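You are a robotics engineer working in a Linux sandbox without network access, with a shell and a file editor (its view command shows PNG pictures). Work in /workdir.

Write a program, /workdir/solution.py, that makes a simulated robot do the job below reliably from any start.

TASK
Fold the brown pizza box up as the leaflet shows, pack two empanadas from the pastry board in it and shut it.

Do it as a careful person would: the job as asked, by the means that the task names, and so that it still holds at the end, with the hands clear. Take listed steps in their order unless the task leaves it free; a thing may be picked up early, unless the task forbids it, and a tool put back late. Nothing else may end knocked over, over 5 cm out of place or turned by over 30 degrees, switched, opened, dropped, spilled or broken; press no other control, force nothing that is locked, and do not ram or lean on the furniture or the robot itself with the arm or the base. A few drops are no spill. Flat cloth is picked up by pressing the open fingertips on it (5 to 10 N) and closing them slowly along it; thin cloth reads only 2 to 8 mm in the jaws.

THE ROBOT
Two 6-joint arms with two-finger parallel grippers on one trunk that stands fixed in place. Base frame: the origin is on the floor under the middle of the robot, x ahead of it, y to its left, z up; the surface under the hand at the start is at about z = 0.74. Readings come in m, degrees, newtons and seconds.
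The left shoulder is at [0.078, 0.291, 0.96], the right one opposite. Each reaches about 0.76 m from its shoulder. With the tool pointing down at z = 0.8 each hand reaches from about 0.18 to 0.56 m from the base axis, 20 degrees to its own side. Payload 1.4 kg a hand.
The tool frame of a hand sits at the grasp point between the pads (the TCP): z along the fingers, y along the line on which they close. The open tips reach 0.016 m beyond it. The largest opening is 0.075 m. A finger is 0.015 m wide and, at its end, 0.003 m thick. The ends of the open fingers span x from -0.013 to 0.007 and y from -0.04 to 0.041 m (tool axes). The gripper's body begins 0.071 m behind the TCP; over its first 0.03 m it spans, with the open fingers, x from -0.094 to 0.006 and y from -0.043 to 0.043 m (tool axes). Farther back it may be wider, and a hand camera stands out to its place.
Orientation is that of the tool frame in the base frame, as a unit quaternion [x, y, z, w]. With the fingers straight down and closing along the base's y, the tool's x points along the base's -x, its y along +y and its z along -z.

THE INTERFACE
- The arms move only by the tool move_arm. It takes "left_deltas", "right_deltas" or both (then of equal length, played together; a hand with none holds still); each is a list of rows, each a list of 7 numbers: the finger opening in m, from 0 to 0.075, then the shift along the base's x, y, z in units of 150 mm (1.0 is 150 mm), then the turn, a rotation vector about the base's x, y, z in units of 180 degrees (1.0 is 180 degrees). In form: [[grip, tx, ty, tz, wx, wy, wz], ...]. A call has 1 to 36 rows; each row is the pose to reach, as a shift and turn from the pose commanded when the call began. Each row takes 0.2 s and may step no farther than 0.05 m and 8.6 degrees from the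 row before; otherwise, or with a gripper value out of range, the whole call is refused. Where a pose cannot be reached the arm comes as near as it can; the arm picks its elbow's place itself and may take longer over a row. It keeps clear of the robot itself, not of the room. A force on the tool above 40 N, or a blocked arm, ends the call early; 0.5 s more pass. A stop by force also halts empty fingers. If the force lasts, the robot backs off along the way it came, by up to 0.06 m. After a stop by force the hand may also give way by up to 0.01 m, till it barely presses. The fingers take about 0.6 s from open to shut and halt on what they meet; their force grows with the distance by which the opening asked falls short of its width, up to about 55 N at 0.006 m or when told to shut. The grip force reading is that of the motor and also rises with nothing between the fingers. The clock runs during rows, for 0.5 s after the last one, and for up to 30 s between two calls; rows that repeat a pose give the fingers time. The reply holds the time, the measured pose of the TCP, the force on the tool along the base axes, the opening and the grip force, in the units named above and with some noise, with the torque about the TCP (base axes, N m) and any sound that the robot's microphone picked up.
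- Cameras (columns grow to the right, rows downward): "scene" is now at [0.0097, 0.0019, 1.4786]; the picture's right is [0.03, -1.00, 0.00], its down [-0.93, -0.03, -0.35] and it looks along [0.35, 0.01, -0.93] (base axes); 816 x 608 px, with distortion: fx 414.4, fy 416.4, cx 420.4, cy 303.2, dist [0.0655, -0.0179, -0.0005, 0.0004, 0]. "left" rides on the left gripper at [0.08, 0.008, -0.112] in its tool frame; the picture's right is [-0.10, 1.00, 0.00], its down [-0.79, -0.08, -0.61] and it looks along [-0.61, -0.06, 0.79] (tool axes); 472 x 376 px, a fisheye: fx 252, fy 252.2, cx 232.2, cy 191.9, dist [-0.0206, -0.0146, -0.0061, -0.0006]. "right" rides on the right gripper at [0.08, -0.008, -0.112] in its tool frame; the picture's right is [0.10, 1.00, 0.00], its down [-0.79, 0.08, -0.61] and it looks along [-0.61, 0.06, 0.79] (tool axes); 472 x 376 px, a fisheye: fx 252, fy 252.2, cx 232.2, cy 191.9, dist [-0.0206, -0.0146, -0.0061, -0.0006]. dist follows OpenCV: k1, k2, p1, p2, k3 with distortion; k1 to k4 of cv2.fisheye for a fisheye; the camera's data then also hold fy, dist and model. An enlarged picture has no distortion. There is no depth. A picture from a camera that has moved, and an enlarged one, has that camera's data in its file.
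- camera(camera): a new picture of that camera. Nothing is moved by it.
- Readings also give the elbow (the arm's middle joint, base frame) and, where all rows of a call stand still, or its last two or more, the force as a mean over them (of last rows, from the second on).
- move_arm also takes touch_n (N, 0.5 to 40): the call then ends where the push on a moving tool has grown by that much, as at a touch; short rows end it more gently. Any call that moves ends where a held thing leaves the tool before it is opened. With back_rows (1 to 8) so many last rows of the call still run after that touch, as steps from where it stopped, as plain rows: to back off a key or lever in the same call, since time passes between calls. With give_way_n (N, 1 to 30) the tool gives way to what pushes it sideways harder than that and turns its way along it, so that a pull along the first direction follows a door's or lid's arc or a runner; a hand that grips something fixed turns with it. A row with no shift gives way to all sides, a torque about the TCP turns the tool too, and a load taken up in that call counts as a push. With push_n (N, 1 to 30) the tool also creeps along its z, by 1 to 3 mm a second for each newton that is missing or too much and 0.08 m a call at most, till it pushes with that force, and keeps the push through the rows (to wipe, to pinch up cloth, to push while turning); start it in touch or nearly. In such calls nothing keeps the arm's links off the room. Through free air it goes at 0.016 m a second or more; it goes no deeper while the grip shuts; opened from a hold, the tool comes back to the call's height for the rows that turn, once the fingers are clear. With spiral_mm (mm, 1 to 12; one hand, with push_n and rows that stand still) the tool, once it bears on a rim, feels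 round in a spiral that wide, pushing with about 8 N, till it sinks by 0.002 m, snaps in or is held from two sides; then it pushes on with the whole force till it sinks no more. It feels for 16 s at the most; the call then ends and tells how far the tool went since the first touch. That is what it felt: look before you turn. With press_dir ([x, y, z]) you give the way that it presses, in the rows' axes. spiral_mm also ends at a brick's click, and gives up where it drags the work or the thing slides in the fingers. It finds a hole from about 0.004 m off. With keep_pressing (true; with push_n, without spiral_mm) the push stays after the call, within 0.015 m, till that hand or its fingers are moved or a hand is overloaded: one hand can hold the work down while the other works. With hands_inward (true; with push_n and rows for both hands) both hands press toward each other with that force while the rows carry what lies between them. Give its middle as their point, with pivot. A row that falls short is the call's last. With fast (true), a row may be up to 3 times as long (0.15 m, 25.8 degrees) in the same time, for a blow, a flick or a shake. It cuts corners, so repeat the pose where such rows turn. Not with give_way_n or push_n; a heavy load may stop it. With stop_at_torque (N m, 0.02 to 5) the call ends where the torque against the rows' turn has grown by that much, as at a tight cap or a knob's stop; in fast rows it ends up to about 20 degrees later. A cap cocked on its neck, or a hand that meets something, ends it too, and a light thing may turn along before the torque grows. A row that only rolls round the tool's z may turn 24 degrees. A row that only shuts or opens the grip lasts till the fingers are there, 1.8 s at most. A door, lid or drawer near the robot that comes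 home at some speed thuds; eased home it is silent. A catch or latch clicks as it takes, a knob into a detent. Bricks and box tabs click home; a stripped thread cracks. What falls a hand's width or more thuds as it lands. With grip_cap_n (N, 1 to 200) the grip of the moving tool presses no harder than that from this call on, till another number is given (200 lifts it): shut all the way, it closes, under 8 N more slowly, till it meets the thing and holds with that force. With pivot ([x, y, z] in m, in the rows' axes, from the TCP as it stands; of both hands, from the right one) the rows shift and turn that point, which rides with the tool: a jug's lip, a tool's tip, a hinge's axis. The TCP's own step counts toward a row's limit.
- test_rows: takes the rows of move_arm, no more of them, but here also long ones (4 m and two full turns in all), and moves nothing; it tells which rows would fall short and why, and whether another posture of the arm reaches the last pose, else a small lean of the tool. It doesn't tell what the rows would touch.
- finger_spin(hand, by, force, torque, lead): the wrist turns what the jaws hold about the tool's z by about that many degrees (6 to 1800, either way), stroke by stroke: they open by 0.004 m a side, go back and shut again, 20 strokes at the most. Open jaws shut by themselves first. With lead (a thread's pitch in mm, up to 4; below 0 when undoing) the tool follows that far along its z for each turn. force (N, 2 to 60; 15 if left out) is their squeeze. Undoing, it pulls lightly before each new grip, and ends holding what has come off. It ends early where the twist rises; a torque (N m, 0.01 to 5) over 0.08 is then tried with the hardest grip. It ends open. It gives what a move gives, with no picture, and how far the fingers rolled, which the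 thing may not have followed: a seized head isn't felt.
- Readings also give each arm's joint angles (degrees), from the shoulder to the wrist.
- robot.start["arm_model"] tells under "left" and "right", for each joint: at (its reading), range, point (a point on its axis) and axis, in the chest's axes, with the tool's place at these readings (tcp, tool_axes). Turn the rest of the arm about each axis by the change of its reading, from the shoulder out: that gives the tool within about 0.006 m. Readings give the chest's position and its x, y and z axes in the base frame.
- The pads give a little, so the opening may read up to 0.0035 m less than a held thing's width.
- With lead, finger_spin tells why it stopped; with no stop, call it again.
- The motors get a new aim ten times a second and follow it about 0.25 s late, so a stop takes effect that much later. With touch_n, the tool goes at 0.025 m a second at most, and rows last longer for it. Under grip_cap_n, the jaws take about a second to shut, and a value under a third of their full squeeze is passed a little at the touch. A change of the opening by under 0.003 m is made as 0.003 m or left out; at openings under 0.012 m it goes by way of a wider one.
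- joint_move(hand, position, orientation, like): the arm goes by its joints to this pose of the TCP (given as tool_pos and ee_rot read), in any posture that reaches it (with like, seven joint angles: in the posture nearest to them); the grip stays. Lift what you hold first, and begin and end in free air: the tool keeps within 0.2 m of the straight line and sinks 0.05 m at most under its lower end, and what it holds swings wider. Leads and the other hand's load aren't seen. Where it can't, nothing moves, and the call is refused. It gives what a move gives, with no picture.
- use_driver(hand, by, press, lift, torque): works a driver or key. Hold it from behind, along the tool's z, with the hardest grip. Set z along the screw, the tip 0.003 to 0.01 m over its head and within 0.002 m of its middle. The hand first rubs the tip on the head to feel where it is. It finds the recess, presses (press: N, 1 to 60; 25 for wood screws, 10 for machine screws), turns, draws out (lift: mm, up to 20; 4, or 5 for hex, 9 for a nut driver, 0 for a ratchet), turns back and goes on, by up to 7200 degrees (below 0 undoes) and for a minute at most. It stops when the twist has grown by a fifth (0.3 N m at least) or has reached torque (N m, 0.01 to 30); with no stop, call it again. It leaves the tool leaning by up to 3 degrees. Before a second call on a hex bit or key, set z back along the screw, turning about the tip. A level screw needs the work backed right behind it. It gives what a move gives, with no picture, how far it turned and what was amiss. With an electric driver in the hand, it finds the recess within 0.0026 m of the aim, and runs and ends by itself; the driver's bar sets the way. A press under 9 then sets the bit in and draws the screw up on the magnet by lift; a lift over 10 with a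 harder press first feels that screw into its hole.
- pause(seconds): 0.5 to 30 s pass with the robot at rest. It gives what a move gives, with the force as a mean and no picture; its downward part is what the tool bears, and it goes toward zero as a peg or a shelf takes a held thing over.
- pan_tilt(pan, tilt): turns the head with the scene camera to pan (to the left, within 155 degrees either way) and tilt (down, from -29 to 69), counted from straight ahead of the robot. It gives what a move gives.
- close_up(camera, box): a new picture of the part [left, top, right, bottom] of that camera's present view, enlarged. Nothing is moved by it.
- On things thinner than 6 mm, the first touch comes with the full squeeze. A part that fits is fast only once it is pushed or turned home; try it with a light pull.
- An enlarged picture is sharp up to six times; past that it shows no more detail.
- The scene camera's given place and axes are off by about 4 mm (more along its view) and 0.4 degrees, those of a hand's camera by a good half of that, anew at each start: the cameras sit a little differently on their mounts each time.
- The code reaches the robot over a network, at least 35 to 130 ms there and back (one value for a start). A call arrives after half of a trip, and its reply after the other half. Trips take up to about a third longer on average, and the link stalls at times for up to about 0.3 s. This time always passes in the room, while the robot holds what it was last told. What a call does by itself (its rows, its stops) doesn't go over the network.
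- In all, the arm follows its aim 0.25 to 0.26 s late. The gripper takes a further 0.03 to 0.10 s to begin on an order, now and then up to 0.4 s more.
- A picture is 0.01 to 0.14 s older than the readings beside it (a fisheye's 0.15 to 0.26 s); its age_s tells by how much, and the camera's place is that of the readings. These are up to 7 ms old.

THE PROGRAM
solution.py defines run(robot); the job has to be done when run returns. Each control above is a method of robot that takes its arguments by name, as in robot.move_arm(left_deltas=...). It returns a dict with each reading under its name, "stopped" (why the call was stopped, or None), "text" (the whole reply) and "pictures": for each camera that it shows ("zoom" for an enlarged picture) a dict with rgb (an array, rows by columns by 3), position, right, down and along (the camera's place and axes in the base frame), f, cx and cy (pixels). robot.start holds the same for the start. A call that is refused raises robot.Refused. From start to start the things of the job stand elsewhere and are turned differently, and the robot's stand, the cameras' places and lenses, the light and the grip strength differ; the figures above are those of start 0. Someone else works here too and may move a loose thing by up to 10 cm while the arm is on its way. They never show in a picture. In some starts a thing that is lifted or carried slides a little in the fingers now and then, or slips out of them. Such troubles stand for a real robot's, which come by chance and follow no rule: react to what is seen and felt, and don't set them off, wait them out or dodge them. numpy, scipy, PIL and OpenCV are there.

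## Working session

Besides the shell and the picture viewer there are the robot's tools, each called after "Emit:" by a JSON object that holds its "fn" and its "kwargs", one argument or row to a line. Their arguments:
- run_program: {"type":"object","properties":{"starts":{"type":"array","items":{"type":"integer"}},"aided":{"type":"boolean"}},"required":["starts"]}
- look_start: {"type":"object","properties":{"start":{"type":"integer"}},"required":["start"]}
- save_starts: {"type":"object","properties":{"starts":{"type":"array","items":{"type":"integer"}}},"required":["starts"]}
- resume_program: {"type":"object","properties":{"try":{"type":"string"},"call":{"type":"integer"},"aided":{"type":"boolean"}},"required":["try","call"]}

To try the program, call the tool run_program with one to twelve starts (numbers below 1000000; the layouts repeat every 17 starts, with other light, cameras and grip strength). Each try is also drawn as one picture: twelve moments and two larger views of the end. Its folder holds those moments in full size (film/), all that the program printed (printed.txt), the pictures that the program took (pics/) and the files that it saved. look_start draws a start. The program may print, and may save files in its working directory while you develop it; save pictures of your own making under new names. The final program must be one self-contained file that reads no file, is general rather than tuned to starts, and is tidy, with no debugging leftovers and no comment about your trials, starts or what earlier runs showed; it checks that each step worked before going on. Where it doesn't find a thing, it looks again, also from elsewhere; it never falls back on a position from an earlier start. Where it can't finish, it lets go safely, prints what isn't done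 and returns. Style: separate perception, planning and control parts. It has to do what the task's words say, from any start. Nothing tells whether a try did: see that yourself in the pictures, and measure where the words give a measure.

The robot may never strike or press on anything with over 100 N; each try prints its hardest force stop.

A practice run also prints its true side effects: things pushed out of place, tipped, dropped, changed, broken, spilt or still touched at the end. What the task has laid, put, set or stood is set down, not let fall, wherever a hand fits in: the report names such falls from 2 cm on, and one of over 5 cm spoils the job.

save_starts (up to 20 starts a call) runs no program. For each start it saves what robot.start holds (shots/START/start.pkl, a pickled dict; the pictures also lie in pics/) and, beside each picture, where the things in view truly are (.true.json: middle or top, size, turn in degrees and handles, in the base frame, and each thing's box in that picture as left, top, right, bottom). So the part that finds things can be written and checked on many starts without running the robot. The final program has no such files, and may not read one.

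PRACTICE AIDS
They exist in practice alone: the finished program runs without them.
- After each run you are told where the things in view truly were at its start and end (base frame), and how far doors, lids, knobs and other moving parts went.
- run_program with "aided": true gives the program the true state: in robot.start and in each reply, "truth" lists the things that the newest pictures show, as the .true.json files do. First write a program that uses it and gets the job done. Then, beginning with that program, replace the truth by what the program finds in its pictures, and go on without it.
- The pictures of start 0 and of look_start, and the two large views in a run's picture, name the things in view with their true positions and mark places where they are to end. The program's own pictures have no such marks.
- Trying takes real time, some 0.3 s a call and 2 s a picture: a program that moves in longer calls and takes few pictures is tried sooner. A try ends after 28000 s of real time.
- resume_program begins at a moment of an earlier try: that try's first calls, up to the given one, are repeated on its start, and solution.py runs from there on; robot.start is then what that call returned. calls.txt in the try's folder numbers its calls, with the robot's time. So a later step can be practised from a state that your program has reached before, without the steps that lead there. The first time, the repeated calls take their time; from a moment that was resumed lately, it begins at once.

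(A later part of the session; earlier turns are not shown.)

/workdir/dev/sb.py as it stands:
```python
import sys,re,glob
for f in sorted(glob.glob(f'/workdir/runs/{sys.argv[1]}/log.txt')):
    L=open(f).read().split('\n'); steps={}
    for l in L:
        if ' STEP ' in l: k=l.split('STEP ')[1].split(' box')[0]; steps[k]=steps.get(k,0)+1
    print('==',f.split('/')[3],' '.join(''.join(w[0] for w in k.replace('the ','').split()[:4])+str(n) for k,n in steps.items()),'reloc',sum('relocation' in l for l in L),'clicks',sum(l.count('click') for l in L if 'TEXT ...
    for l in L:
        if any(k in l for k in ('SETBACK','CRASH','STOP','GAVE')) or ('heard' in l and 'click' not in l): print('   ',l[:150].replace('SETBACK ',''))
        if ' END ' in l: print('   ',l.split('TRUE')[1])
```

Emit:
{"fn": "run_program", "kwargs": {
  "starts": [136,137,138,139,141,144,146,149,150,151,152,153],
  "aided": true
}}

```text
start 136: the program ran to its end; ended at 1410 s after 1036 calls; force stops 0; side effects: none; picture: runs/110_start136/film.png
truly, at the start (base frame, m): brown pizza box middle [0.261, 0.141, 0.741], turned -39.0 degrees; empanada middle [0.296, -0.126, 0.769], turned -121.0 degrees; brown pizza box inside top [0.262, 0.142, 0.743], turned -39.0 degrees; empanada middle [0.372, -0.18, 0.769], turned -133.0 degrees; pastry board middle [0.334, -0.153, 0.747], turned -126.0 degrees; brown pizza box back wall middle [0.323, 0.217, 0.741], turned to -0.0 degrees (shut 90.0, open 0.0); brown pizza box right side middle [0.342, 0.076, 0.741], turned to 0.0 degrees (shut 90.0, open 0.0); brown pizza box right back ear middle [0.403, 0.152, 0.741], turned to 0.0 degrees (shut 90.0, open 0.0); brown pizza box right front ear middle [0.279, -0.002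, 0.741], turned to -0.0 degrees (shut 90.0, open 0.0); brown pizza box front wall middle [0.2, 0.064, 0.741], turned to -0.0 degrees (shut 90.0, open 0.0); brown pizza box left side middle [0.181, 0.205, 0.741], turned to 0.0 degrees (shut 90.0, open 0.0); brown pizza box left back ear middle [0.242, 0.281, 0.741], turned to 0.0 degrees (shut 90.0, open 0.0); brown pizza box wall top middle [0.184, 0.045, 0.741], turned to 0.0 degrees (shut 90.0, open 0.0); brown pizza box lid middle [0.381, 0.29, 0.741], turned to 0.0 degrees (shut 90.0, open 0.0); rusty sieve middle [0.42, -0.33, 0.786], turned -90.0 degrees; brown pizza box right lid wing middle [0.456, 0.233, 0.741], turned to 0.0 degrees (shut 90.0, open 0.0)
truly, at the end (base frame, m): brown pizza box middle [0.374, 0.079, 0.741], turned -9.0 degrees; brown pizza box inside top [0.374, 0.08, 0.743], turned -9.0 degrees; new sieve middle [0.31, -0.41, 0.786], turned -90.0 degrees; ring nut middle [0.21, -0.44, 0.75], turned 180.0 degrees; rusty sieve middle [0.42, -0.33, 0.786], turned -90.0 degrees; brown pizza box left back ear middle [0.329, 0.16, 0.763], turned to 89.9 degrees (shut 90.0, open 0.0); pastry board middle [0.334, -0.153, 0.747], turned -126.0 degrees; brown pizza box back wall middle [0.386, 0.155, 0.763], turned to 87.5 degrees (shut 90.0, open 0.0); scrap tray middle [0.31, -0.75, 0.755], turned -90.0 degrees; brown pizza box left lid wing middle [0.299, 0.096, 0.765], turned to 91.2 degrees (shut 90.0, open 0.0); brown pizza box right back ear middle [0.442, 0.142, 0.763], turned to 90.0 degrees (shut 90.0, open 0.0); brown pizza box left side middle [0.293, 0.092, 0.763], turned to 89.6 degrees (shut 90.0, open 0.0); leaflet middle [0.658, -0.398, 0.873], turned -84.0 degrees; brown pizza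 box lid middle [0.375, 0.086, 0.781], turned to 95.2 degrees (shut 90.0, open 0.0)
truly, parts that move: brown pizza box back wall turns from 90 (shut) to 0 (open) degrees: -0 at the start, -0.5 to 90.6 on the way, 87.5 at the end; brown pizza box right side turns from 90 (shut) to 0 (open) degrees: 0 at the start, 0 to 144 on the way, 89.6 at the end; brown pizza box right back ear turns from 90 (shut) to 0 (open) degrees: 0 at the start, -20.9 to 172 on the way, 90 at the end; brown pizza box right front ear turns from 90 (shut) to 0 (open) degrees: -0 at the start, -20.9 to 162.3 on the way, 89.5 at the end; brown pizza box front wall turns from 90 (shut) to 0 (open) degrees: -0 at the start, -0.3 to 91.1 on the way, 89.4 at the end; brown pizza box left side turns from 90 (shut) to 0 (open) degrees: 0 at the start, 0 to 157.9 on the way, 89.6 at the end; brown pizza box left back ear turns from 90 (shut) to 0 (open) degrees: 0 at the start, -65.2 to 172 on the way, 89.9 at the end; brown pizza box wall top turns from 90 (shut) to 0 (open) degrees: 0 at the start, 0 to 97.9 on the way, 83.7 at the end

start 137: the program ran to its end; ended at 1180 s after 887 calls; force stops 0; side effects: none; picture: runs/110_start137/film.png
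truly, at the start (base frame, m): brown pizza box middle [0.357, 0.154, 0.741], turned 29.0 degrees; empanada middle [0.447, -0.182, 0.769], turned 130.0 degrees; brown pizza box inside top [0.356, 0.156, 0.743], turned 29.0 degrees; empanada middle [0.511, -0.114, 0.769], turned 142.0 degrees; new sieve middle [0.41, -0.46, 0.786], turned -90.0 degrees; ring nut middle [0.31, -0.49, 0.75], turned 180.0 degrees; rusty sieve middle [0.52, -0.38, 0.786], turned -90.0 degrees; brown pizza box left side middle [0.267, 0.104, 0.741], turned to 0.0 degrees (shut 90.0, open 0.0); brown pizza box back wall middle [0.309, 0.24, 0.741], turned to -0.0 degrees (shut 90.0, open 0.0); brown pizza box left back ear middle [0.22, 0.19, 0.741], turned to 0.0 degrees (shut 90.0, open 0.0); brown pizza box front wall middle [0.404, 0.068, 0.741], turned to -0.0 degrees (shut 90.0, open 0.0); brown pizza box left front ear middle [0.315, 0.017, 0.741], turned to -0.0 degrees (shut 90.0, open 0.0); brown pizza box wall top middle [0.416, 0.046, 0.741], turned to -0.0 degrees (shut 90.0, open 0.0); brown pizza box right side middle [0.447, 0.204, 0.741], turned to 0.0 degrees (shut 90.0, open 0.0); brown pizza box right back ear middle [0.4, 0.289, 0.741], turned to 0.0 degrees (shut 90.0, open 0.0); brown pizza box inner wall middle [0.428, 0.025, 0.741], turned to 0.0 degrees (shut 90.0, open 0.0)
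truly, at the end (base frame, m): brown pizza box middle [0.41, 0.077, 0.741], turned 0.0 degrees; brown pizza box inside top [0.41, 0.079, 0.743], turned 0.0 degrees; ring nut middle [0.31, -0.49, 0.75], turned 180.0 degrees; new sieve middle [0.41, -0.46, 0.786], turned -90.0 degrees; rusty sieve middle [0.52, -0.38, 0.786], turned -90.0 degrees; brown pizza box left back ear middle [0.352, 0.15, 0.763], turned to 89.3 degrees (shut 90.0, open 0.0); brown pizza box back wall middle [0.41, 0.155, 0.763], turned to 87.2 degrees (shut 90.0, open 0.0); brown pizza box right back ear middle [0.466, 0.151, 0.763], turned to 89.4 degrees (shut 90.0, open 0.0); brown pizza box left lid wing middle [0.333, 0.082, 0.765], turned to 90.8 degrees (shut 90.0, open 0.0); brown pizza box left side middle [0.328, 0.077, 0.763], turned to 89.6 degrees (shut 90.0, open 0.0); pastry board middle [0.479, -0.148, 0.747], turned 137.0 degrees; brown pizza box lid middle [0.41, 0.084, 0.781], turned to 95.4 degrees (shut 90.0, open 0.0); scrap tray middle [0.41, -0.8, 0.755], turned -90.0 degrees
truly, parts that move: brown pizza box left side turns from 90 (shut) to 0 (open) degrees: 0 at the start, 0 to 151.9 on the way, 89.6 at the end; brown pizza box back wall turns from 90 (shut) to 0 (open) degrees: -0 at the start, -0.5 to 90.6 on the way, 87.2 at the end; brown pizza box left back ear turns from 90 (shut) to 0 (open) degrees: 0 at the start, -46 to 171.4 on the way, 89.3 at the end; brown pizza box front wall turns from 90 (shut) to 0 (open) degrees: -0 at the start, -0.3 to 91.8 on the way, 89.4 at the end; brown pizza box left front ear turns from 90 (shut) to 0 (open) degrees: -0 at the start, -46.1 to 171.3 on the way, 89.5 at the end; brown pizza box wall top turns from 90 (shut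) to 0 (open) degrees: -0 at the start, -0.1 to 98.1 on the way, 85.1 at the end; brown pizza box right side turns from 90 (shut) to 0 (open) degrees: 0 at the start, 0 to 159.5 on the way, 90.7 at the end; brown pizza box right back ear turns from 90 (shut) to 0 (open) degrees: 0 at the start, -73.8 to 167.6 on the way, 89.4 at the end

start 138: the program ran to its end; ended at 1365 s after 1029 calls; force stops 0; side effects: none; picture: runs/110_start138/film.png
truly, at the start (base frame, m): brown pizza box middle [0.512, -0.047, 0.741], turned 29.0 degrees; empanada middle [0.444, -0.356, 0.769], turned -159.0 degrees; brown pizza box inside top [0.511, -0.045, 0.743], turned 29.0 degrees; empanada middle [0.401, -0.274, 0.769], turned -147.0 degrees; ring nut middle [0.36, -0.54, 0.75], turned 180.0 degrees; brown pizza box lid flap middle [0.375, 0.197, 0.741], turned to 0.0 degrees (shut 90.0, open 0.0); new sieve middle [0.46, -0.51, 0.786], turned -90.0 degrees; brown pizza box lid middle [0.418, 0.12, 0.741], turned to 0.0 degrees (shut 90.0, open 0.0); pastry board middle [0.423, -0.315, 0.747], turned -152.0 degrees; brown pizza box right lid wing middle [0.498, 0.168, 0.741], turned to 0.0 degrees (shut 90.0, open 0.0); brown pizza box left lid wing middle [0.336, 0.077, 0.741], turned to 0.0 degrees (shut 90.0, open 0.0); rusty sieve middle [0.57, -0.43, 0.786], turned -90.0 degrees
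truly, at the end (base frame, m): brown pizza box middle [0.396, 0.026, 0.741], turned -7.0 degrees; brown pizza box inside top [0.396, 0.028, 0.743], turned -7.0 degrees; ring nut middle [0.36, -0.54, 0.75], turned 180.0 degrees; new sieve middle [0.46, -0.51, 0.786], turned -90.0 degrees; pastry board middle [0.423, -0.315, 0.747], turned -152.0 degrees; rusty sieve middle [0.57, -0.43, 0.786], turned -90.0 degrees; brown pizza box left back ear middle [0.348, 0.106, 0.763], turned to 89.3 degrees (shut 90.0, open 0.0); brown pizza box back wall middle [0.405, 0.103, 0.763], turned to 87.3 degrees (shut 90.0, open 0.0)
truly, parts that move: brown pizza box lid flap turns from 90 (shut) to 0 (open) degrees: 0 at the start, 0 to 111 on the way, 84.3 at the end; brown pizza box lid turns from 90 (shut) to 0 (open) degrees: 0 at the start, -0.7 to 95.3 on the way, 95.3 at the end; brown pizza box right lid wing turns from 90 (shut) to 0 (open) degrees: 0 at the start, 0 to 172 on the way, 92 at the end; brown pizza box left lid wing turns from 90 (shut) to 0 (open) degrees: 0 at the start, 0 to 172 on the way, 90.6 at the end; brown pizza box left front ear turns from 90 (shut) to 0 (open) degrees: -0 at the start, -62.5 to 172 on the way, 89.5 at the end; brown pizza box back wall turns from 90 (shut) to 0 (open) degrees: -0 at the start, -0.1 to 90.6 on the way, 87.3 at the end; brown pizza box right back ear turns from 90 (shut) to 0 (open) degrees: 0 at the start, -66.2 to 171.4 on the way, 89.4 at the end; brown pizza box left back ear turns from 90 (shut) to 0 (open) degrees: 0 at the start, -62.5 to 172 on the way, 89.3 at the end

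start 139: the program ran to its end; ended at 1164 s after 952 calls; force stops 1, the hardest at 40 N; side effects: none; picture: runs/110_start139/film.png
truly, at the start (base frame, m): brown pizza box middle [0.393, 0.173, 0.741], turned -12.0 degrees; empanada middle [0.413, -0.222, 0.769], turned -37.0 degrees; brown pizza box inside top [0.393, 0.175, 0.743], turned -12.0 degrees; empanada middle [0.475, -0.153, 0.769], turned -49.0 degrees; new sieve middle [0.41, -0.46, 0.786], turned -90.0 degrees; ring nut middle [0.31, -0.49, 0.75], turned 180.0 degrees; brown pizza box left side middle [0.292, 0.195, 0.741], turned to 0.0 degrees (shut 90.0, open 0.0); brown pizza box back wall middle [0.413, 0.27, 0.741], turned to -0.0 degrees (shut 90.0, open 0.0); brown pizza box front wall middle [0.373, 0.077, 0.741], turned to -0.0 degrees (shut 90.0, open 0.0); brown pizza box left back ear middle [0.313, 0.29, 0.741], turned to 0.0 degrees (shut 90.0, open 0.0); brown pizza box left front ear middle [0.272, 0.096, 0.741], turned to -0.0 degrees (shut 90.0, open 0.0); brown pizza box wall top middle [0.368, 0.053, 0.741], turned to -0.0 degrees (shut 90.0, open 0.0); brown pizza box right side middle [0.494, 0.152, 0.741], turned to 0.0 degrees (shut 90.0, open 0.0); brown pizza box inner wall middle [0.363, 0.029, 0.741], turned to 0.0 degrees (shut 90.0, open 0.0); brown pizza box right back ear middle [0.514, 0.248, 0.741], turned to 0.0 degrees (shut 90.0, open 0.0); brown pizza box right front ear middle [0.473, 0.054, 0.741], turned to -0.0 degrees (shut 90.0, open 0.0)
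truly, at the end (base frame, m): brown pizza box middle [0.407, 0.103, 0.741], turned 2.0 degrees; brown pizza box inside top [0.407, 0.105, 0.743], turned 2.0 degrees; ring nut middle [0.31, -0.49, 0.75], turned 180.0 degrees; new sieve middle [0.41, -0.46, 0.786], turned -90.0 degrees; rusty sieve middle [0.52, -0.38, 0.786], turned -90.0 degrees; brown pizza box left back ear middle [0.347, 0.175, 0.763], turned to 89.4 degrees (shut 90.0, open 0.0); brown pizza box back wall middle [0.404, 0.181, 0.763], turned to 87.2 degrees (shut 90.0, open 0.0); pastry board middle [0.444, -0.187, 0.747], turned -42.0 degrees; brown pizza box right back ear middle [0.461, 0.179, 0.763], turned to 89.4 degrees (shut 90.0, open 0.0); brown pizza box left lid wing middle [0.329, 0.106, 0.765], turned to 89.7 degrees (shut 90.0, open 0.0); brown pizza box left side middle [0.325, 0.1, 0.763], turned to 90.1 degrees (shut 90.0, open 0.0); brown pizza box lid middle [0.406, 0.111, 0.781], turned to 95.4 degrees (shut 90.0, open 0.0)
truly, parts that move: brown pizza box left side turns from 90 (shut) to 0 (open) degrees: 0 at the start, 0 to 160.2 on the way, 90.1 at the end; brown pizza box back wall turns from 90 (shut) to 0 (open) degrees: -0 at the start, -0.3 to 90.6 on the way, 87.2 at the end; brown pizza box front wall turns from 90 (shut) to 0 (open) degrees: -0 at the start, -0.1 to 91.3 on the way, 89.4 at the end; brown pizza box left back ear turns from 90 (shut) to 0 (open) degrees: 0 at the start, -76.2 to 172 on the way, 89.4 at the end; brown pizza box left front ear turns from 90 (shut) to 0 (open) degrees: -0 at the start, -76.3 to 172 on the way, 89.6 at the end; brown pizza box wall top turns from 90 (shut) to 0 (open) degrees: -0 at the start, -0.1 to 97.7 on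 the way, 82.8 at the end; brown pizza box right side turns from 90 (shut) to 0 (open) degrees: 0 at the start, 0 to 151.3 on the way, 89.6 at the end; brown pizza box inner wall turns from 90 (shut) to 0 (open) degrees: 0 at the start, 0 to 109.8 on the way, 96.3 at the end

start 141: the program ran to its end; ended at 1257 s after 985 calls; force stops 0; side effects: none; picture: runs/110_start141/film.png
truly, at the start (base frame, m): brown pizza box middle [0.465, 0.065, 0.741], turned -13.0 degrees; empanada middle [0.547, -0.222, 0.769], turned -75.0 degrees; brown pizza box inside top [0.466, 0.067, 0.743], turned -13.0 degrees; empanada middle [0.639, -0.206, 0.769], turned -87.0 degrees; ring nut middle [0.41, -0.49, 0.75], turned 180.0 degrees; brown pizza box left lid wing middle [0.418, 0.275, 0.741], turned to 0.0 degrees (shut 90.0, open 0.0); new sieve middle [0.51, -0.46, 0.786], turned -90.0 degrees; brown pizza box lid flap middle [0.529, 0.338, 0.741], turned to 0.0 degrees (shut 90.0, open 0.0); brown pizza box left back ear middle [0.387, 0.184, 0.741], turned to 0.0 degrees (shut 90.0, open 0.0); brown pizza box lid middle [0.509, 0.252, 0.741], turned to 0.0 degrees (shut 90.0, open 0.0); brown pizza box back wall middle [0.488, 0.161, 0.741], turned to -0.0 degrees (shut 90.0, open 0.0); brown pizza box left side middle [0.365, 0.089, 0.741], turned to 0.0 degrees (shut 90.0, open 0.0); brown pizza box right lid wing middle [0.6, 0.233, 0.741], turned to 0.0 degrees (shut 90.0, open 0.0); rusty sieve middle [0.62, -0.38, 0.786], turned -90.0 degrees
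truly, at the end (base frame, m): brown pizza box middle [0.442, 0.088, 0.741], turned -9.0 degrees; brown pizza box inside top [0.442, 0.09, 0.743], turned -9.0 degrees; empanada middle [0.412, 0.099, 0.758], turned -100.0 degrees; ring nut middle [0.41, -0.49, 0.75], turned 180.0 degrees; new sieve middle [0.51, -0.46, 0.786], turned -90.0 degrees; brown pizza box left back ear middle [0.396, 0.169, 0.763], turned to 90.5 degrees (shut 90.0, open 0.0); brown pizza box back wall middle [0.454, 0.165, 0.763], turned to 87.9 degrees (shut 90.0, open 0.0); rusty sieve middle [0.62, -0.38, 0.786], turned -90.0 degrees; brown pizza box left lid wing middle [0.366, 0.105, 0.765], turned to 87.5 degrees (shut 90.0, open 0.0); brown pizza box left side middle [0.361, 0.101, 0.763], turned to 89.6 degrees (shut 90.0, open 0.0); brown pizza box right back ear middle [0.51, 0.152, 0.763], turned to 89.4 degrees (shut 90.0, open 0.0); brown pizza box lid middle [0.443, 0.095, 0.781], turned to 94.8 degrees (shut 90.0, open 0.0)
truly, parts that move: brown pizza box left lid wing turns from 90 (shut) to 0 (open) degrees: 0 at the start, 0 to 155.8 on the way, 87.5 at the end; brown pizza box lid flap turns from 90 (shut) to 0 (open) degrees: 0 at the start, 0 to 108.5 on the way, 85 at the end; brown pizza box left back ear turns from 90 (shut) to 0 (open) degrees: 0 at the start, -36.9 to 172 on the way, 90.5 at the end; brown pizza box lid turns from 90 (shut) to 0 (open) degrees: 0 at the start, -3.8 to 94.8 on the way, 94.8 at the end; brown pizza box back wall turns from 90 (shut) to 0 (open) degrees: -0 at the start, -0.5 to 90.6 on the way, 87.9 at the end; brown pizza box left side turns from 90 (shut) to 0 (open) degrees: 0 at the start, 0 to 149.4 on the way, 89.6 at the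 end; brown pizza box right lid wing turns from 90 (shut) to 0 (open) degrees: 0 at the start, 0 to 172 on the way, 91.1 at the end; brown pizza box right back ear turns from 90 (shut) to 0 (open) degrees: 0 at the start, -42.5 to 166 on the way, 89.4 at the end

start 144: the program ran to its end; ended at 1347 s after 1047 calls; force stops 0; side effects: none; picture: runs/110_start144/film.png
truly, at the start (base frame, m): brown pizza box middle [0.459, 0.096, 0.741], turned -12.0 degrees; empanada middle [0.572, -0.232, 0.769], turned -106.0 degrees; brown pizza box inside top [0.46, 0.098, 0.743], turned -12.0 degrees; empanada middle [0.48, -0.217, 0.769], turned -94.0 degrees; pastry board middle [0.526, -0.225, 0.747], turned -99.0 degrees; brown pizza box inner wall middle [0.429, -0.049, 0.741], turned to 0.0 degrees (shut 90.0, open 0.0); brown pizza box wall top middle [0.434, -0.025, 0.741], turned to -0.0 degrees (shut 90.0, open 0.0); brown pizza box front wall middle [0.439, 0.0, 0.741], turned to -0.0 degrees (shut 90.0, open 0.0); brown pizza box left lid wing middle [0.408, 0.305, 0.741], turned to 0.0 degrees (shut 90.0, open 0.0); brown pizza box left front ear middle [0.338, 0.019, 0.741], turned to -0.0 degrees (shut 90.0, open 0.0); brown pizza box right front ear middle [0.54, -0.023, 0.741], turned to -0.0 degrees (shut 90.0, open 0.0); new sieve middle [0.51, -0.51, 0.786], turned -90.0 degrees; rusty sieve middle [0.62, -0.43, 0.786], turned -90.0 degrees; ring nut middle [0.41, -0.54, 0.75], turned 180.0 degrees; brown pizza box left back ear middle [0.379, 0.213, 0.741], turned to 0.0 degrees (shut 90.0, open 0.0); brown pizza box lid flap middle [0.516, 0.37, 0.741], turned to 0.0 degrees (shut 90.0, open 0.0)
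truly, at the end (base frame, m): brown pizza box middle [0.441, 0.094, 0.741], turned -9.0 degrees; brown pizza box inside top [0.441, 0.095, 0.743], turned -9.0 degrees; ring nut middle [0.41, -0.54, 0.75], turned 180.0 degrees; new sieve middle [0.51, -0.51, 0.786], turned -90.0 degrees; brown pizza box left back ear middle [0.395, 0.175, 0.763], turned to 89.4 degrees (shut 90.0, open 0.0); brown pizza box back wall middle [0.452, 0.17, 0.763], turned to 87.7 degrees (shut 90.0, open 0.0); rusty sieve middle [0.62, -0.43, 0.786], turned -90.0 degrees; brown pizza box left lid wing middle [0.365, 0.11, 0.765], turned to 88.1 degrees (shut 90.0, open 0.0); pastry board middle [0.526, -0.225, 0.747], turned -99.0 degrees; brown pizza box left side middle [0.36, 0.106, 0.763], turned to 89.6 degrees (shut 90.0, open 0.0); brown pizza box right back ear middle [0.508, 0.157, 0.763], turned to 89.4 degrees (shut 90.0, open 0.0); brown pizza box lid middle [0.442, 0.1, 0.781], turned to 94.9 degrees (shut 90.0, open 0.0)
truly, parts that move: brown pizza box inner wall turns from 90 (shut) to 0 (open) degrees: 0 at the start, 0 to 107.4 on the way, 95.1 at the end; brown pizza box wall top turns from 90 (shut) to 0 (open) degrees: -0 at the start, -0 to 97.8 on the way, 83.9 at the end; brown pizza box front wall turns from 90 (shut) to 0 (open) degrees: -0 at the start, -0.1 to 90.8 on the way, 89.3 at the end; brown pizza box left lid wing turns from 90 (shut) to 0 (open) degrees: 0 at the start, 0 to 167.4 on the way, 88.1 at the end; brown pizza box left front ear turns from 90 (shut) to 0 (open) degrees: -0 at the start, -54.3 to 169.3 on the way, 89.5 at the end; brown pizza box right front ear turns from 90 (shut) to 0 (open) degrees: -0 at the start, -29.8 to 165.4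 on the way, 89.5 at the end; brown pizza box left back ear turns from 90 (shut) to 0 (open) degrees: 0 at the start, -54.2 to 169.2 on the way, 89.4 at the end; brown pizza box lid flap turns from 90 (shut) to 0 (open) degrees: 0 at the start, 0 to 110.4 on the way, 84.8 at the end

start 146: the program ran to its end; ended at 1341 s after 1056 calls; force stops 0; side effects: none; picture: runs/110_start146/film.png
truly, at the start (base frame, m): brown pizza box middle [0.322, 0.086, 0.741], turned 1.0 degrees; empanada middle [0.257, -0.207, 0.769], turned 95.0 degrees; brown pizza box inside top [0.322, 0.087, 0.743], turned 1.0 degrees; empanada middle [0.348, -0.188, 0.769], turned 107.0 degrees; pastry board middle [0.302, -0.197, 0.747], turned 102.0 degrees; rusty sieve middle [0.42, -0.33, 0.786], turned -90.0 degrees; brown pizza box front wall middle [0.325, -0.013, 0.741], turned to -0.0 degrees (shut 90.0, open 0.0); brown pizza box back wall middle [0.32, 0.184, 0.741], turned to -0.0 degrees (shut 90.0, open 0.0); brown pizza box left side middle [0.219, 0.083, 0.741], turned to 0.0 degrees (shut 90.0, open 0.0); brown pizza box right side middle [0.425, 0.088, 0.741], turned to 0.0 degrees (shut 90.0, open 0.0); brown pizza box wall top middle [0.325, -0.037, 0.741], turned to -0.0 degrees (shut 90.0, open 0.0); brown pizza box inner wall middle [0.326, -0.062, 0.741], turned to 0.0 degrees (shut 90.0, open 0.0); brown pizza box left back ear middle [0.217, 0.181, 0.741], turned to 0.0 degrees (shut 90.0, open 0.0); brown pizza box right back ear middle [0.423, 0.186, 0.741], turned to 0.0 degrees (shut 90.0, open 0.0); brown pizza box left front ear middle [0.222, -0.017, 0.741], turned to -0.0 degrees (shut 90.0, open 0.0); brown pizza box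 right front ear middle [0.428, -0.012, 0.741], turned to -0.0 degrees (shut 90.0, open 0.0)
truly, at the end (base frame, m): brown pizza box middle [0.383, 0.092, 0.741], turned -8.0 degrees; brown pizza box inside top [0.383, 0.094, 0.743], turned -8.0 degrees; new sieve middle [0.31, -0.41, 0.786], turned -90.0 degrees; ring nut middle [0.21, -0.44, 0.75], turned 180.0 degrees; rusty sieve middle [0.42, -0.33, 0.786], turned -90.0 degrees; pastry board middle [0.302, -0.197, 0.747], turned 102.0 degrees; brown pizza box left back ear middle [0.337, 0.173, 0.763], turned to 89.4 degrees (shut 90.0, open 0.0); brown pizza box back wall middle [0.394, 0.169, 0.763], turned to 87.5 degrees (shut 90.0, open 0.0); scrap tray middle [0.31, -0.75, 0.755], turned -90.0 degrees; brown pizza box left lid wing middle [0.308, 0.108, 0.765], turned to 90.6 degrees (shut 90.0, open 0.0); brown pizza box left side middle [0.302, 0.104, 0.763], turned to 89.7 degrees (shut 90.0, open 0.0); brown pizza box right back ear middle [0.45, 0.157, 0.763], turned to 89.3 degrees (shut 90.0, open 0.0); brown pizza box lid middle [0.384, 0.099, 0.781], turned to 95.2 degrees (shut 90.0, open 0.0); leaflet middle [0.658, -0.398, 0.873], turned -84.0 degrees
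truly, parts that move: brown pizza box front wall turns from 90 (shut) to 0 (open) degrees: -0 at the start, -0.1 to 90.6 on the way, 89.3 at the end; brown pizza box back wall turns from 90 (shut) to 0 (open) degrees: -0 at the start, -0.7 to 90.6 on the way, 87.5 at the end; brown pizza box left side turns from 90 (shut) to 0 (open) degrees: 0 at the start, 0 to 159.5 on the way, 89.7 at the end; brown pizza box right side turns from 90 (shut) to 0 (open) degrees: 0 at the start, 0 to 154.4 on the way, 89.6 at the end; brown pizza box wall top turns from 90 (shut) to 0 (open) degrees: -0 at the start, -0.1 to 98.1 on the way, 88.3 at the end; brown pizza box inner wall turns from 90 (shut) to 0 (open) degrees: 0 at the start, 0 to 107.8 on the way, 90.8 at the end; brown pizza box left back ear turns from 90 (shut) to 0 (open) degrees: 0 at the start, -72.1 to 172 on the way, 89.4 at the end; brown pizza box right back ear turns from 90 (shut) to 0 (open) degrees: 0 at the start, -55.3 to 168.3 on the way, 89.3 at the end

start 149: the program ran to its end; ended at 1217 s after 938 calls; force stops 0; side effects: none; picture: runs/110_start149/film.png
truly, at the start (base frame, m): brown pizza box middle [0.474, 0.149, 0.741], turned 20.0 degrees; empanada middle [0.456, -0.146, 0.769], turned -73.0 degrees; brown pizza box inside top [0.473, 0.15, 0.743], turned 20.0 degrees; empanada middle [0.372, -0.183, 0.769], turned -61.0 degrees; pastry board middle [0.414, -0.164, 0.747], turned -66.0 degrees; brown pizza box left back ear middle [0.344, 0.206, 0.741], turned to 0.0 degrees (shut 90.0, open 0.0); brown pizza box back wall middle [0.441, 0.241, 0.741], turned to -0.0 degrees (shut 90.0, open 0.0); brown pizza box left lid wing middle [0.321,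 0.3, 0.741], turned to 0.0 degrees (shut 90.0, open 0.0); brown pizza box lid middle [0.41, 0.329, 0.741], turned to 0.0 degrees (shut 90.0, open 0.0); brown pizza box left side middle [0.377, 0.114, 0.741], turned to 0.0 degrees (shut 90.0, open 0.0); brown pizza box right back ear middle [0.538, 0.275, 0.741], turned to 0.0 degrees (shut 90.0, open 0.0); brown pizza box right lid wing middle [0.497, 0.363, 0.741], turned to 0.0 degrees (shut 90.0, open 0.0); brown pizza box lid flap middle [0.38, 0.412, 0.741], turned to 0.0 degrees (shut 90.0, open 0.0); brown pizza box right side middle [0.571, 0.183, 0.741], turned to 0.0 degrees (shut 90.0, open 0.0); brown pizza box left front ear middle [0.41, 0.02, 0.741], turned to -0.0 degrees (shut 90.0, open 0.0); brown pizza box front wall middle [0.507, 0.056, 0.741], turned to -0.0 degrees (shut 90.0, open 0.0)
truly, at the end (base frame, m): brown pizza box middle [0.393, 0.122, 0.741], turned -15.0 degrees; brown pizza box inside top [0.393, 0.123, 0.743], turned -15.0 degrees; ring nut middle [0.36, -0.44, 0.75], turned 180.0 degrees; new sieve middle [0.46, -0.41, 0.786], turned -90.0 degrees; brown pizza box left back ear middle [0.356, 0.207, 0.763], turned to 89.5 degrees (shut 90.0, open 0.0); brown pizza box back wall middle [0.413, 0.197, 0.763], turned to 87.3 degrees (shut 90.0, open 0.0); brown pizza box left lid wing middle [0.32, 0.146, 0.765], turned to 90.6 degrees (shut 90.0, open 0.0); brown pizza box left side middle [0.314, 0.142, 0.763], turned to 89.8 degrees (shut 90.0, open 0.0); rusty sieve middle [0.57, -0.33, 0.786], turned -90.0 degrees; pastry board middle [0.414, -0.164, 0.747], turned -66.0 degrees; brown pizza box lid middle [0.395, 0.128, 0.781], turned to 95.3 degrees (shut 90.0, open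 0.0); brown pizza box right back ear middle [0.467, 0.178, 0.763], turned to 89.3 degrees (shut 90.0, open 0.0); scrap tray middle [0.46, -0.75, 0.755], turned -90.0 degrees
truly, parts that move: brown pizza box left back ear turns from 90 (shut) to 0 (open) degrees: 0 at the start, -74.5 to 172 on the way, 89.5 at the end; brown pizza box back wall turns from 90 (shut) to 0 (open) degrees: -0 at the start, -0.2 to 90.6 on the way, 87.3 at the end; brown pizza box left lid wing turns from 90 (shut) to 0 (open) degrees: 0 at the start, 0 to 172 on the way, 90.6 at the end; brown pizza box lid turns from 90 (shut) to 0 (open) degrees: 0 at the start, -0.1 to 95.3 on the way, 95.3 at the end; brown pizza box left side turns from 90 (shut) to 0 (open) degrees: 0 at the start, 0 to 159.9 on the way, 89.8 at the end; brown pizza box right back ear turns from 90 (shut) to 0 (open) degrees: 0 at the start, -44.5 to 165.5 on the way, 89.3 at the end; brown pizza box right lid wing turns from 90 (shut) to 0 (open) degrees: 0 at the start, 0 to 172 on the way, 91.4 at the end; brown pizza box lid flap turns from 90 (shut) to 0 (open) degrees: 0 at the start, 0 to 109.6 on the way, 84.1 at the end

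start 150: the program ran to its end; ended at 1312 s after 994 calls; force stops 0; side effects: none; picture: runs/110_start150/film.png
truly, at the start (base frame, m): brown pizza box middle [0.478, 0.168, 0.741], turned -5.0 degrees; empanada middle [0.427, -0.139, 0.769], turned 91.0 degrees; brown pizza box inside top [0.478, 0.17, 0.743], turned -5.0 degrees; empanada middle [0.519, -0.126, 0.769], turned 103.0 degrees; ring nut middle [0.41, -0.49, 0.75], turned -180.0 degrees; new sieve middle [0.51, -0.46, 0.786], turned -90.0 degrees; brown pizza box left lid wing middle [0.403, 0.37, 0.741], turned to 0.0 degrees (shut 90.0, open 0.0); brown pizza box left back ear middle [0.384, 0.275, 0.741], turned to 0.0 degrees (shut 90.0, open 0.0); brown pizza box lid flap middle [0.503, 0.447, 0.741], turned to 0.0 degrees (shut 90.0, open 0.0); rusty sieve middle [0.62, -0.38, 0.786], turned -90.0 degrees; brown pizza box lid middle [0.495, 0.359, 0.741], turned to 0.0 degrees (shut 90.0, open 0.0); brown pizza box back wall middle [0.487, 0.266, 0.741], turned to -0.0 degrees (shut 90.0, open 0.0); scrap tray middle [0.51, -0.8, 0.755], turned -90.0 degrees; brown pizza box left side middle [0.375, 0.178, 0.741], turned to 0.0 degrees (shut 90.0, open 0.0); brown pizza box right lid wing middle [0.588, 0.353, 0.741], turned to 0.0 degrees (shut 90.0, open 0.0)
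truly, at the end (base frame, m): brown pizza box middle [0.445, 0.089, 0.741], turned -9.0 degrees; brown pizza box inside top [0.445, 0.091, 0.743], turned -9.0 degrees; ring nut middle [0.41, -0.49, 0.75], turned -180.0 degrees; new sieve middle [0.51, -0.46, 0.786], turned -90.0 degrees; brown pizza box left back ear middle [0.4, 0.17, 0.763], turned to 90.0 degrees (shut 90.0, open 0.0); brown pizza box back wall middle [0.457, 0.166, 0.763], turned to 87.4 degrees (shut 90.0, open 0.0); rusty sieve middle [0.62, -0.38, 0.786], turned -90.0 degrees; brown pizza box left lid wing middle [0.37, 0.106, 0.765], turned to 90.7 degrees (shut 90.0, open 0.0); brown pizza box left side middle [0.364, 0.102, 0.763], turned to 89.6 degrees (shut 90.0, open 0.0); pastry board middle [0.473, -0.132, 0.747], turned 98.0 degrees
truly, parts that move: brown pizza box left lid wing turns from 90 (shut) to 0 (open) degrees: 0 at the start, 0 to 172 on the way, 90.7 at the end; brown pizza box left back ear turns from 90 (shut) to 0 (open) degrees: 0 at the start, -75.5 to 172 on the way, 90 at the end; brown pizza box lid flap turns from 90 (shut) to 0 (open) degrees: 0 at the start, 0 to 109.7 on the way, 84 at the end; brown pizza box lid turns from 90 (shut) to 0 (open) degrees: 0 at the start, -0.4 to 95.2 on the way, 95.2 at the end; brown pizza box back wall turns from 90 (shut) to 0 (open) degrees: -0 at the start, -0.1 to 90.6 on the way, 87.4 at the end; brown pizza box left side turns from 90 (shut) to 0 (open) degrees: 0 at the start, 0 to 160.1 on the way, 89.6 at the end; brown pizza box right lid wing turns from 90 (shut) to 0 (open) degrees: 0 at the start, 0 to 172 on the way, 90.2 at the end; brown pizza box right back ear turns from 90 (shut) to 0 (open) degrees: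 0 at the start, -31.8 to 172 on the way, 90.2 at the end

start 151: the program ran to its end; ended at 1341 s after 1029 calls; force stops 0; side effects: none; picture: runs/110_start151/film.png
truly, at the start (base frame, m): brown pizza box middle [0.442, 0.24, 0.741], turned 3.0 degrees; empanada middle [0.508, -0.105, 0.769], turned -30.0 degrees; brown pizza box inside top [0.442, 0.241, 0.743], turned 3.0 degrees; empanada middle [0.562, -0.028, 0.769], turned -42.0 degrees; ring nut middle [0.36, -0.39, 0.75], turned 180.0 degrees; new sieve middle [0.46, -0.36, 0.786], turned -90.0 degrees; brown pizza box left side middle [0.339, 0.234, 0.741], turned to 0.0 degrees (shut 90.0, open 0.0); brown pizza box left back ear middle [0.335, 0.332, 0.741], turned to 0.0 degrees (shut 90.0, open 0.0); brown pizza box left front ear middle [0.344, 0.134, 0.741], turned to -0.0 degrees (shut 90.0, open 0.0); brown pizza box back wall middle [0.437, 0.338, 0.741], turned to -0.0 degrees (shut 90.0, open 0.0); brown pizza box front wall middle [0.447, 0.141, 0.741], turned to -0.0 degrees (shut 90.0, open 0.0); brown pizza box wall top middle [0.448, 0.117, 0.741], turned to -0.0 degrees (shut 90.0, open 0.0); brown pizza box left lid wing middle [0.34, 0.429, 0.741], turned to 0.0 degrees (shut 90.0, open 0.0); brown pizza box inner wall middle [0.45, 0.092, 0.741], turned to 0.0 degrees (shut 90.0, open 0.0); scrap tray middle [0.46, -0.7, 0.755], turned -90.0 degrees; rusty sieve middle [0.57, -0.28, 0.786], turned -90.0 degrees
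truly, at the end (base frame, m): brown pizza box middle [0.381, 0.109, 0.741], turned -13.0 degrees; empanada middle [0.41, 0.106, 0.758], turned 75.0 degrees; brown pizza box inside top [0.382, 0.111, 0.743], turned -13.0 degrees; empanada middle [0.35, 0.123, 0.758], turned 79.0 degrees; ring nut middle [0.36, -0.39, 0.75], turned 180.0 degrees; new sieve middle [0.46, -0.36, 0.786], turned -90.0 degrees; brown pizza box left back ear middle [0.341, 0.194, 0.763], turned to 89.4 degrees (shut 90.0, open 0.0); brown pizza box back wall middle [0.398, 0.185, 0.763], turned to 87.5 degrees (shut 90.0, open 0.0); brown pizza box left lid wing middle [0.307, 0.131, 0.765], turned to 91.0 degrees (shut 90.0, open 0.0); brown pizza box left side middle [0.302, 0.127, 0.763], turned to 89.6 degrees (shut 90.0, open 0.0); scrap tray middle [0.46, -0.7, 0.755], turned -90.0 degrees; brown pizza box right back ear middle [0.453, 0.169, 0.763], turned to 89.9 degrees (shut 90.0, open 0.0); rusty sieve middle [0.57, -0.28, 0.786], turned -90.0 degrees; brown pizza box lid middle [0.383, 0.116, 0.781], turned to 95.1 degrees (shut 90.0, open 0.0)
truly, parts that move: brown pizza box left side turns from 90 (shut) to 0 (open) degrees: 0 at the start, 0 to 155.9 on the way, 89.6 at the end; brown pizza box left back ear turns from 90 (shut) to 0 (open) degrees: 0 at the start, -58.9 to 172 on the way, 89.4 at the end; brown pizza box left front ear turns from 90 (shut) to 0 (open) degrees: -0 at the start, -58.9 to 169.1 on the way, 89.5 at the end; brown pizza box back wall turns from 90 (shut) to 0 (open) degrees: -0 at the start, -0.1 to 90.6 on the way, 87.5 at the end; brown pizza box front wall turns from 90 (shut) to 0 (open) degrees: -0 at the start, -0.1 to 90.7 on the way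, 89.3 at the end; brown pizza box wall top turns from 90 (shut) to 0 (open) degrees: -0 at the start, -0.1 to 98.1 on the way, 87.1 at the end; brown pizza box left lid wing turns from 90 (shut) to 0 (open) degrees: 0 at the start, 0 to 172 on the way, 91 at the end; brown pizza box inner wall turns from 90 (shut) to 0 (open) degrees: 0 at the start, 0 to 108.1 on the way, 91.9 at the end

start 152: the program ran to its end; ended at 1173 s after 920 calls; force stops 0; side effects: none; picture: runs/110_start152/film.png
truly, at the start (base frame, m): brown pizza box middle [0.387, 0.152, 0.741], turned -6.0 degrees; empanada middle [0.333, -0.188, 0.769], turned 117.0 degrees; brown pizza box inside top [0.387, 0.153, 0.743], turned -6.0 degrees; empanada middle [0.41, -0.136, 0.769], turned 129.0 degrees; new sieve middle [0.36, -0.46, 0.786], turned -90.0 degrees; ring nut middle [0.26, -0.49, 0.75], turned 180.0 degrees; brown pizza box left side middle [0.285, 0.163, 0.741], turned to 0.0 degrees (shut 90.0, open 0.0); brown pizza box left front ear middle [0.274, 0.063, 0.741], turned to -0.0 degrees (shut 90.0, open 0.0); brown pizza box front wall middle [0.377, 0.054, 0.741], turned to -0.0 degrees (shut 90.0, open 0.0); brown pizza box wall top middle [0.374, 0.029, 0.741], turned to -0.0 degrees (shut 90.0, open 0.0); brown pizza box inner wall middle [0.372, 0.005, 0.741], turned to 0.0 degrees (shut 90.0, open 0.0); brown pizza box left back ear middle [0.295, 0.26, 0.741], turned to 0.0 degrees (shut 90.0, open 0.0); rusty sieve middle [0.47, -0.38, 0.786], turned -90.0 degrees; brown pizza box back wall middle [0.398, 0.249, 0.741], turned to -0.0 degrees (shut 90.0, open 0.0); brown pizza box right side middle [0.49, 0.141, 0.741], turned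 to 0.0 degrees (shut 90.0, open 0.0); brown pizza box right front ear middle [0.479, 0.041, 0.741], turned to -0.0 degrees (shut 90.0, open 0.0)
truly, at the end (base frame, m): brown pizza box middle [0.396, 0.096, 0.741], turned 2.0 degrees; brown pizza box inside top [0.396, 0.098, 0.743], turned 2.0 degrees; new sieve middle [0.36, -0.46, 0.786], turned -90.0 degrees; ring nut middle [0.26, -0.49, 0.75], turned 180.0 degrees; rusty sieve middle [0.47, -0.38, 0.786], turned -90.0 degrees; brown pizza box left back ear middle [0.337, 0.168, 0.763], turned to 89.3 degrees (shut 90.0, open 0.0); brown pizza box back wall middle [0.394, 0.174, 0.763], turned to 87.1 degrees (shut 90.0, open 0.0); pastry board middle [0.372, -0.162, 0.747], turned 124.0 degrees; brown pizza box right back ear middle [0.451, 0.171, 0.763], turned to 89.3 degrees (shut 90.0, open 0.0); brown pizza box left lid wing middle [0.319, 0.099, 0.768], turned to 90.9 degrees (shut 90.0, open 0.0); brown pizza box left side middle [0.314, 0.094, 0.763], turned to 89.6 degrees (shut 90.0, open 0.0); brown pizza box lid middle [0.396, 0.104, 0.784], turned to 93.3 degrees (shut 90.0, open 0.0); scrap tray middle [0.36, -0.8, 0.755], turned -90.0 degrees
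truly, parts that move: brown pizza box left side turns from 90 (shut) to 0 (open) degrees: 0 at the start, 0 to 159.4 on the way, 89.6 at the end; brown pizza box left front ear turns from 90 (shut) to 0 (open) degrees: -0 at the start, -72.3 to 167 on the way, 89.5 at the end; brown pizza box front wall turns from 90 (shut) to 0 (open) degrees: -0 at the start, -0.6 to 90.6 on the way, 89.4 at the end; brown pizza box wall top turns from 90 (shut) to 0 (open) degrees: -0 at the start, -0.1 to 97.3 on the way, 81.6 at the end; brown pizza box inner wall turns from 90 (shut) to 0 (open) degrees: 0 at the start, 0 to 109.1 on the way, 97.3 at the end; brown pizza box left back ear turns from 90 (shut) to 0 (open) degrees: 0 at the start, -72.3 to 172 on the way, 89.3 at the end; brown pizza box back wall turns from 90 (shut) to 0 (open) degrees: -0 at the start, -0.1 to 90.6 on the way, 87.1 at the end; brown pizza box right side turns from 90 (shut) to 0 (open) degrees: 0 at the start, 0 to 159.1 on the way, 90.1 at the end

start 153: the program ran to its end; ended at 690 s after 569 calls; force stops 0; side effects: none; picture: runs/110_start153/film.png
truly, at the start (base frame, m): brown pizza box middle [0.261, 0.141, 0.741], turned -39.0 degrees; empanada middle [0.296, -0.126, 0.769], turned -121.0 degrees; brown pizza box inside top [0.262, 0.142, 0.743], turned -39.0 degrees; empanada middle [0.372, -0.18, 0.769], turned -133.0 degrees; new sieve middle [0.31, -0.41, 0.786], turned -90.0 degrees; ring nut middle [0.21, -0.44, 0.75], turned 180.0 degrees; brown pizza box back wall middle [0.323, 0.217, 0.741], turned to -0.0 degrees (shut 90.0, open 0.0); brown pizza box right side middle [0.342, 0.076, 0.741], turned to 0.0 degrees (shut 90.0, open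 0.0); brown pizza box right back ear middle [0.403, 0.152, 0.741], turned to 0.0 degrees (shut 90.0, open 0.0); brown pizza box left side middle [0.181, 0.205, 0.741], turned to 0.0 degrees (shut 90.0, open 0.0); brown pizza box left back ear middle [0.242, 0.281, 0.741], turned to 0.0 degrees (shut 90.0, open 0.0); brown pizza box front wall middle [0.2, 0.064, 0.741], turned to -0.0 degrees (shut 90.0, open 0.0); rusty sieve middle [0.42, -0.33, 0.786], turned -90.0 degrees; brown pizza box lid middle [0.381, 0.29, 0.741], turned to 0.0 degrees (shut 90.0, open 0.0); scrap tray middle [0.31, -0.75, 0.755], turned -90.0 degrees; brown pizza box wall top middle [0.184, 0.045, 0.741], turned to 0.0 degrees (shut 90.0, open 0.0)
truly, at the end (base frame, m): brown pizza box middle [0.352, 0.198, 0.742], turned 13.0 degrees; empanada middle [0.296, -0.126, 0.769], turned -121.0 degrees; brown pizza box inside top [0.351, 0.2, 0.743], turned 13.0 degrees; empanada middle [0.372, -0.18, 0.769], turned -133.0 degrees; new sieve middle [0.31, -0.41, 0.786], turned -90.0 degrees; ring nut middle [0.21, -0.44, 0.75], turned 180.0 degrees; brown pizza box lid flap middle [0.288, 0.471, 0.742], turned to 0.3 degrees (shut 90.0, open 0.0); brown pizza box lid middle [0.308, 0.385, 0.742], turned to -0.0 degrees (shut 90.0, open 0.0); brown pizza box left lid wing middle [0.217, 0.366, 0.742], turned to 0.1 degrees (shut 90.0, open 0.0); rusty sieve middle [0.42, -0.33, 0.786], turned -90.0 degrees; brown pizza box right lid wing middle [0.398, 0.408, 0.742], turned to 0.1 degrees (shut 90.0, open 0.0); brown pizza box back wall middle [0.329, 0.294, 0.742], turned to 0.0 degrees (shut 90.0, open 0.0); brown pizza box left back ear middle [0.229, 0.27, 0.742], turned to 0.1 degrees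 (shut 90.0, open 0.0); brown pizza box right back ear middle [0.418, 0.313, 0.762], turned to -18.7 degrees (shut 90.0, open 0.0); brown pizza box left side middle [0.251, 0.175, 0.742], turned to 0.8 degrees (shut 90.0, open 0.0); brown pizza box right side middle [0.433, 0.217, 0.763], turned to 85.8 degrees (shut 90.0, open 0.0)
truly, parts that move: brown pizza box back wall turns from 90 (shut) to 0 (open) degrees: -0 at the start, -0 to -0 on the way, 0 at the end; brown pizza box right side turns from 90 (shut) to 0 (open) degrees: 0 at the start, 0 to 149.2 on the way, 85.8 at the end; brown pizza box right back ear turns from 90 (shut) to 0 (open) degrees: 0 at the start, -36.3 to 0.1 on the way, -18.7 at the end; brown pizza box left side turns from 90 (shut) to 0 (open) degrees: 0 at the start, 0 to 1.9 on the way, 0.8 at the end; brown pizza box left back ear turns from 90 (shut) to 0 (open) degrees: 0 at the start, 0 to 0.1 on the way, 0.1 at the end; brown pizza box front wall turns from 90 (shut) to 0 (open) degrees: -0 at the start, -0.3 to 0.1 on the way, 0 at the end; brown pizza box lid turns from 90 (shut) to 0 (open) degrees: 0 at the start, 0 to 0 on the way, -0 at the end; brown pizza box wall top turns from 90 (shut) to 0 (open) degrees: 0 at the start, 0 to 0.4 on the way, 0.3 at the end
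Gave up: could not raise the near side. Not done: raise the near side; fold the near back ear in; fold the near front ear in; fold the far back ear in; fold the far front ear in; straighten the far side; straighten the near side; fold the front wall over and click its tabs in; bend the lid's far wing up; bend the lid's near wing up; bend the lid's flap up; crease the back wall; pack two empanadas; shut the lid.
```

```bash
cd /workdir; python3 dev/sb.py '110*' | cut -c1-200 | head -90
```

```text
== 110_start136 rfs3 rns2 fnbe1 fnfe1 ffbe1 fffe1 sfs1 sns1 ffwo3 blfw4 blnw4 blfu4 cbw1 pte2 sl1 reloc 6 clicks 2
     BW=88 FBE=90 FFE=90 FS=90 FW=92 FL=84 W=89 IW=95 L=95 NBE=90 NFE=90 NS=90 NW=91 WT=84 |374,79,-9
== 110_start137 rfs2 rns2 fnbe1 fnfe1 ffbe1 fffe1 ffwo2 blfw5 blnw3 blfu3 cbw1 pte2 sl1 reloc 3 clicks 2
     BW=87 FBE=89 FFE=90 FS=91 FW=90 FL=84 W=89 IW=94 L=95 NBE=89 NFE=90 NS=90 NW=91 WT=85 |410,77,0
== 110_start138 rfs3 rns3 fnbe1 fnfe1 ffbe1 fffe1 ffwo2 blfw8 blnw3 blfu3 cbw1 pte2 sl1 reloc 4 clicks 2
    294 389s raise the near side the fingers slipped off the side
     BW=87 FBE=89 FFE=90 FS=90 FW=92 FL=84 W=89 IW=93 L=95 NBE=89 NFE=90 NS=90 NW=91 WT=86 |396,26,-7
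== 110_start139 rfs4 rns2 fnbe1 fnfe1 ffbe1 fffe1 sns1 ffwo2 blfw4 blnw3 blfu3 cbw1 pte2 sl1 reloc 3 clicks 2
    165 218s STOP stopped in row 6 (left hand): the force on the tool passed its limit at 40 N (the readings are from after the stop); the commanded pose 
    165 218s raise the far side stopped in row 6 (left hand): the force on the tool passed its limit at 40 N (the readings are from after the stop
     BW=87 FBE=89 FFE=90 FS=90 FW=89 FL=84 W=89 IW=96 L=95 NBE=89 NFE=90 NS=90 NW=90 WT=83 |407,103,2
== 110_start141 rfs2 rns2 fnbe1 fnfe1 ffbe1 fffe1 sfs1 sns1 ffwo2 blfw4 blnw3 blfu3 cbw1 pte5 sl1 reloc 4 clicks 2
    844 1106s pack two empanadas the empanada is not where it was
    882 1150s STOP stopped in row 5 (right hand): the held thing left the tool; the commanded pose is now the measured one
    882 1150s pack two empanadas the empanada slipped
     BW=88 FBE=89 FFE=90 FS=90 FW=91 FL=85 W=89 IW=94 L=95 NBE=90 NFE=90 NS=90 NW=88 WT=85 |442,88,-9
== 110_start144 rfs3 rns3 fnbe1 fnfe1 ffbe1 fffe1 sfs1 sns1 ffwo2 blfw4 blnw3 blfu3 cbw1 pte2 sl1 reloc 6 clicks 2
    162 215s raise the far side the left hand cannot reach
    318 399s raise the near side the side does not go over
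     BW=88 FBE=89 FFE=90 FS=90 FW=90 FL=85 W=89 IW=95 L=95 NBE=89 NFE=90 NS=90 NW=88 WT=84 |441,94,-9
== 110_start146 rfs2 rns3 fnbe1 fnfe1 ffbe1 fffe1 sfs1 sns1 ffwo2 blfw4 blnw3 blfu4 cbw1 pte2 sl1 reloc 8 clicks 2
     BW=88 FBE=89 FFE=90 FS=90 FW=90 FL=84 W=89 IW=91 L=95 NBE=89 NFE=90 NS=90 NW=91 WT=88 |383,92,-8
== 110_start149 rfs4 rns2 fnbe1 fnfe1 ffbe1 fffe1 sns1 ffwo2 blfw4 blnw3 blfu3 cbw1 pte2 sl1 reloc 3 clicks 2
    170 213s raise the far side the fingers slipped off the side
     BW=87 FBE=89 FFE=90 FS=90 FW=91 FL=84 W=89 IW=92 L=95 NBE=90 NFE=90 NS=90 NW=91 WT=87 |393,122,-15
== 110_start150 rfs3 rns2 fnbe1 fnfe1 ffbe1 fffe1 sns1 ffwo2 blfw5 blnw3 blfu3 cbw1 pte2 sl1 reloc 6 clicks 2
     BW=87 FBE=90 FFE=90 FS=90 FW=90 FL=84 W=89 IW=94 L=95 NBE=90 NFE=90 NS=90 NW=91 WT=85 |445,89,-9
== 110_start151 rfs3 rns3 fnbe1 fnfe1 ffbe1 fffe1 sfs1 sns1 ffwo2 blfw7 blnw3 blfu4 cbw1 pte3 sl1 reloc 3 clicks 2
     BW=88 FBE=90 FFE=90 FS=90 FW=91 FL=84 W=89 IW=92 L=95 NBE=89 NFE=90 NS=90 NW=91 WT=87 |381,109,-13
== 110_start152 rfs2 rns2 fnbe1 fnfe1 ffbe1 fffe1 sns1 ffwo3 blfw3 blnw3 blfu4 cbw1 pte2 sl1 reloc 4 clicks 2
    424 569s straighten the near side no free way for the right hand
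    424 569s in recovery ('no free way for the right hand',)
     BW=87 FBE=89 FFE=90 FS=90 FW=90 FL=86 W=89 IW=97 L=93 NBE=89 NFE=90 NS=90 NW=91 WT=82 |396,96,2
== 110_start153 rfs3 rns10 reloc 2 clicks 0
     FBE=-19 FFE=-19 FS=86 NS=1 |352,198,13
```

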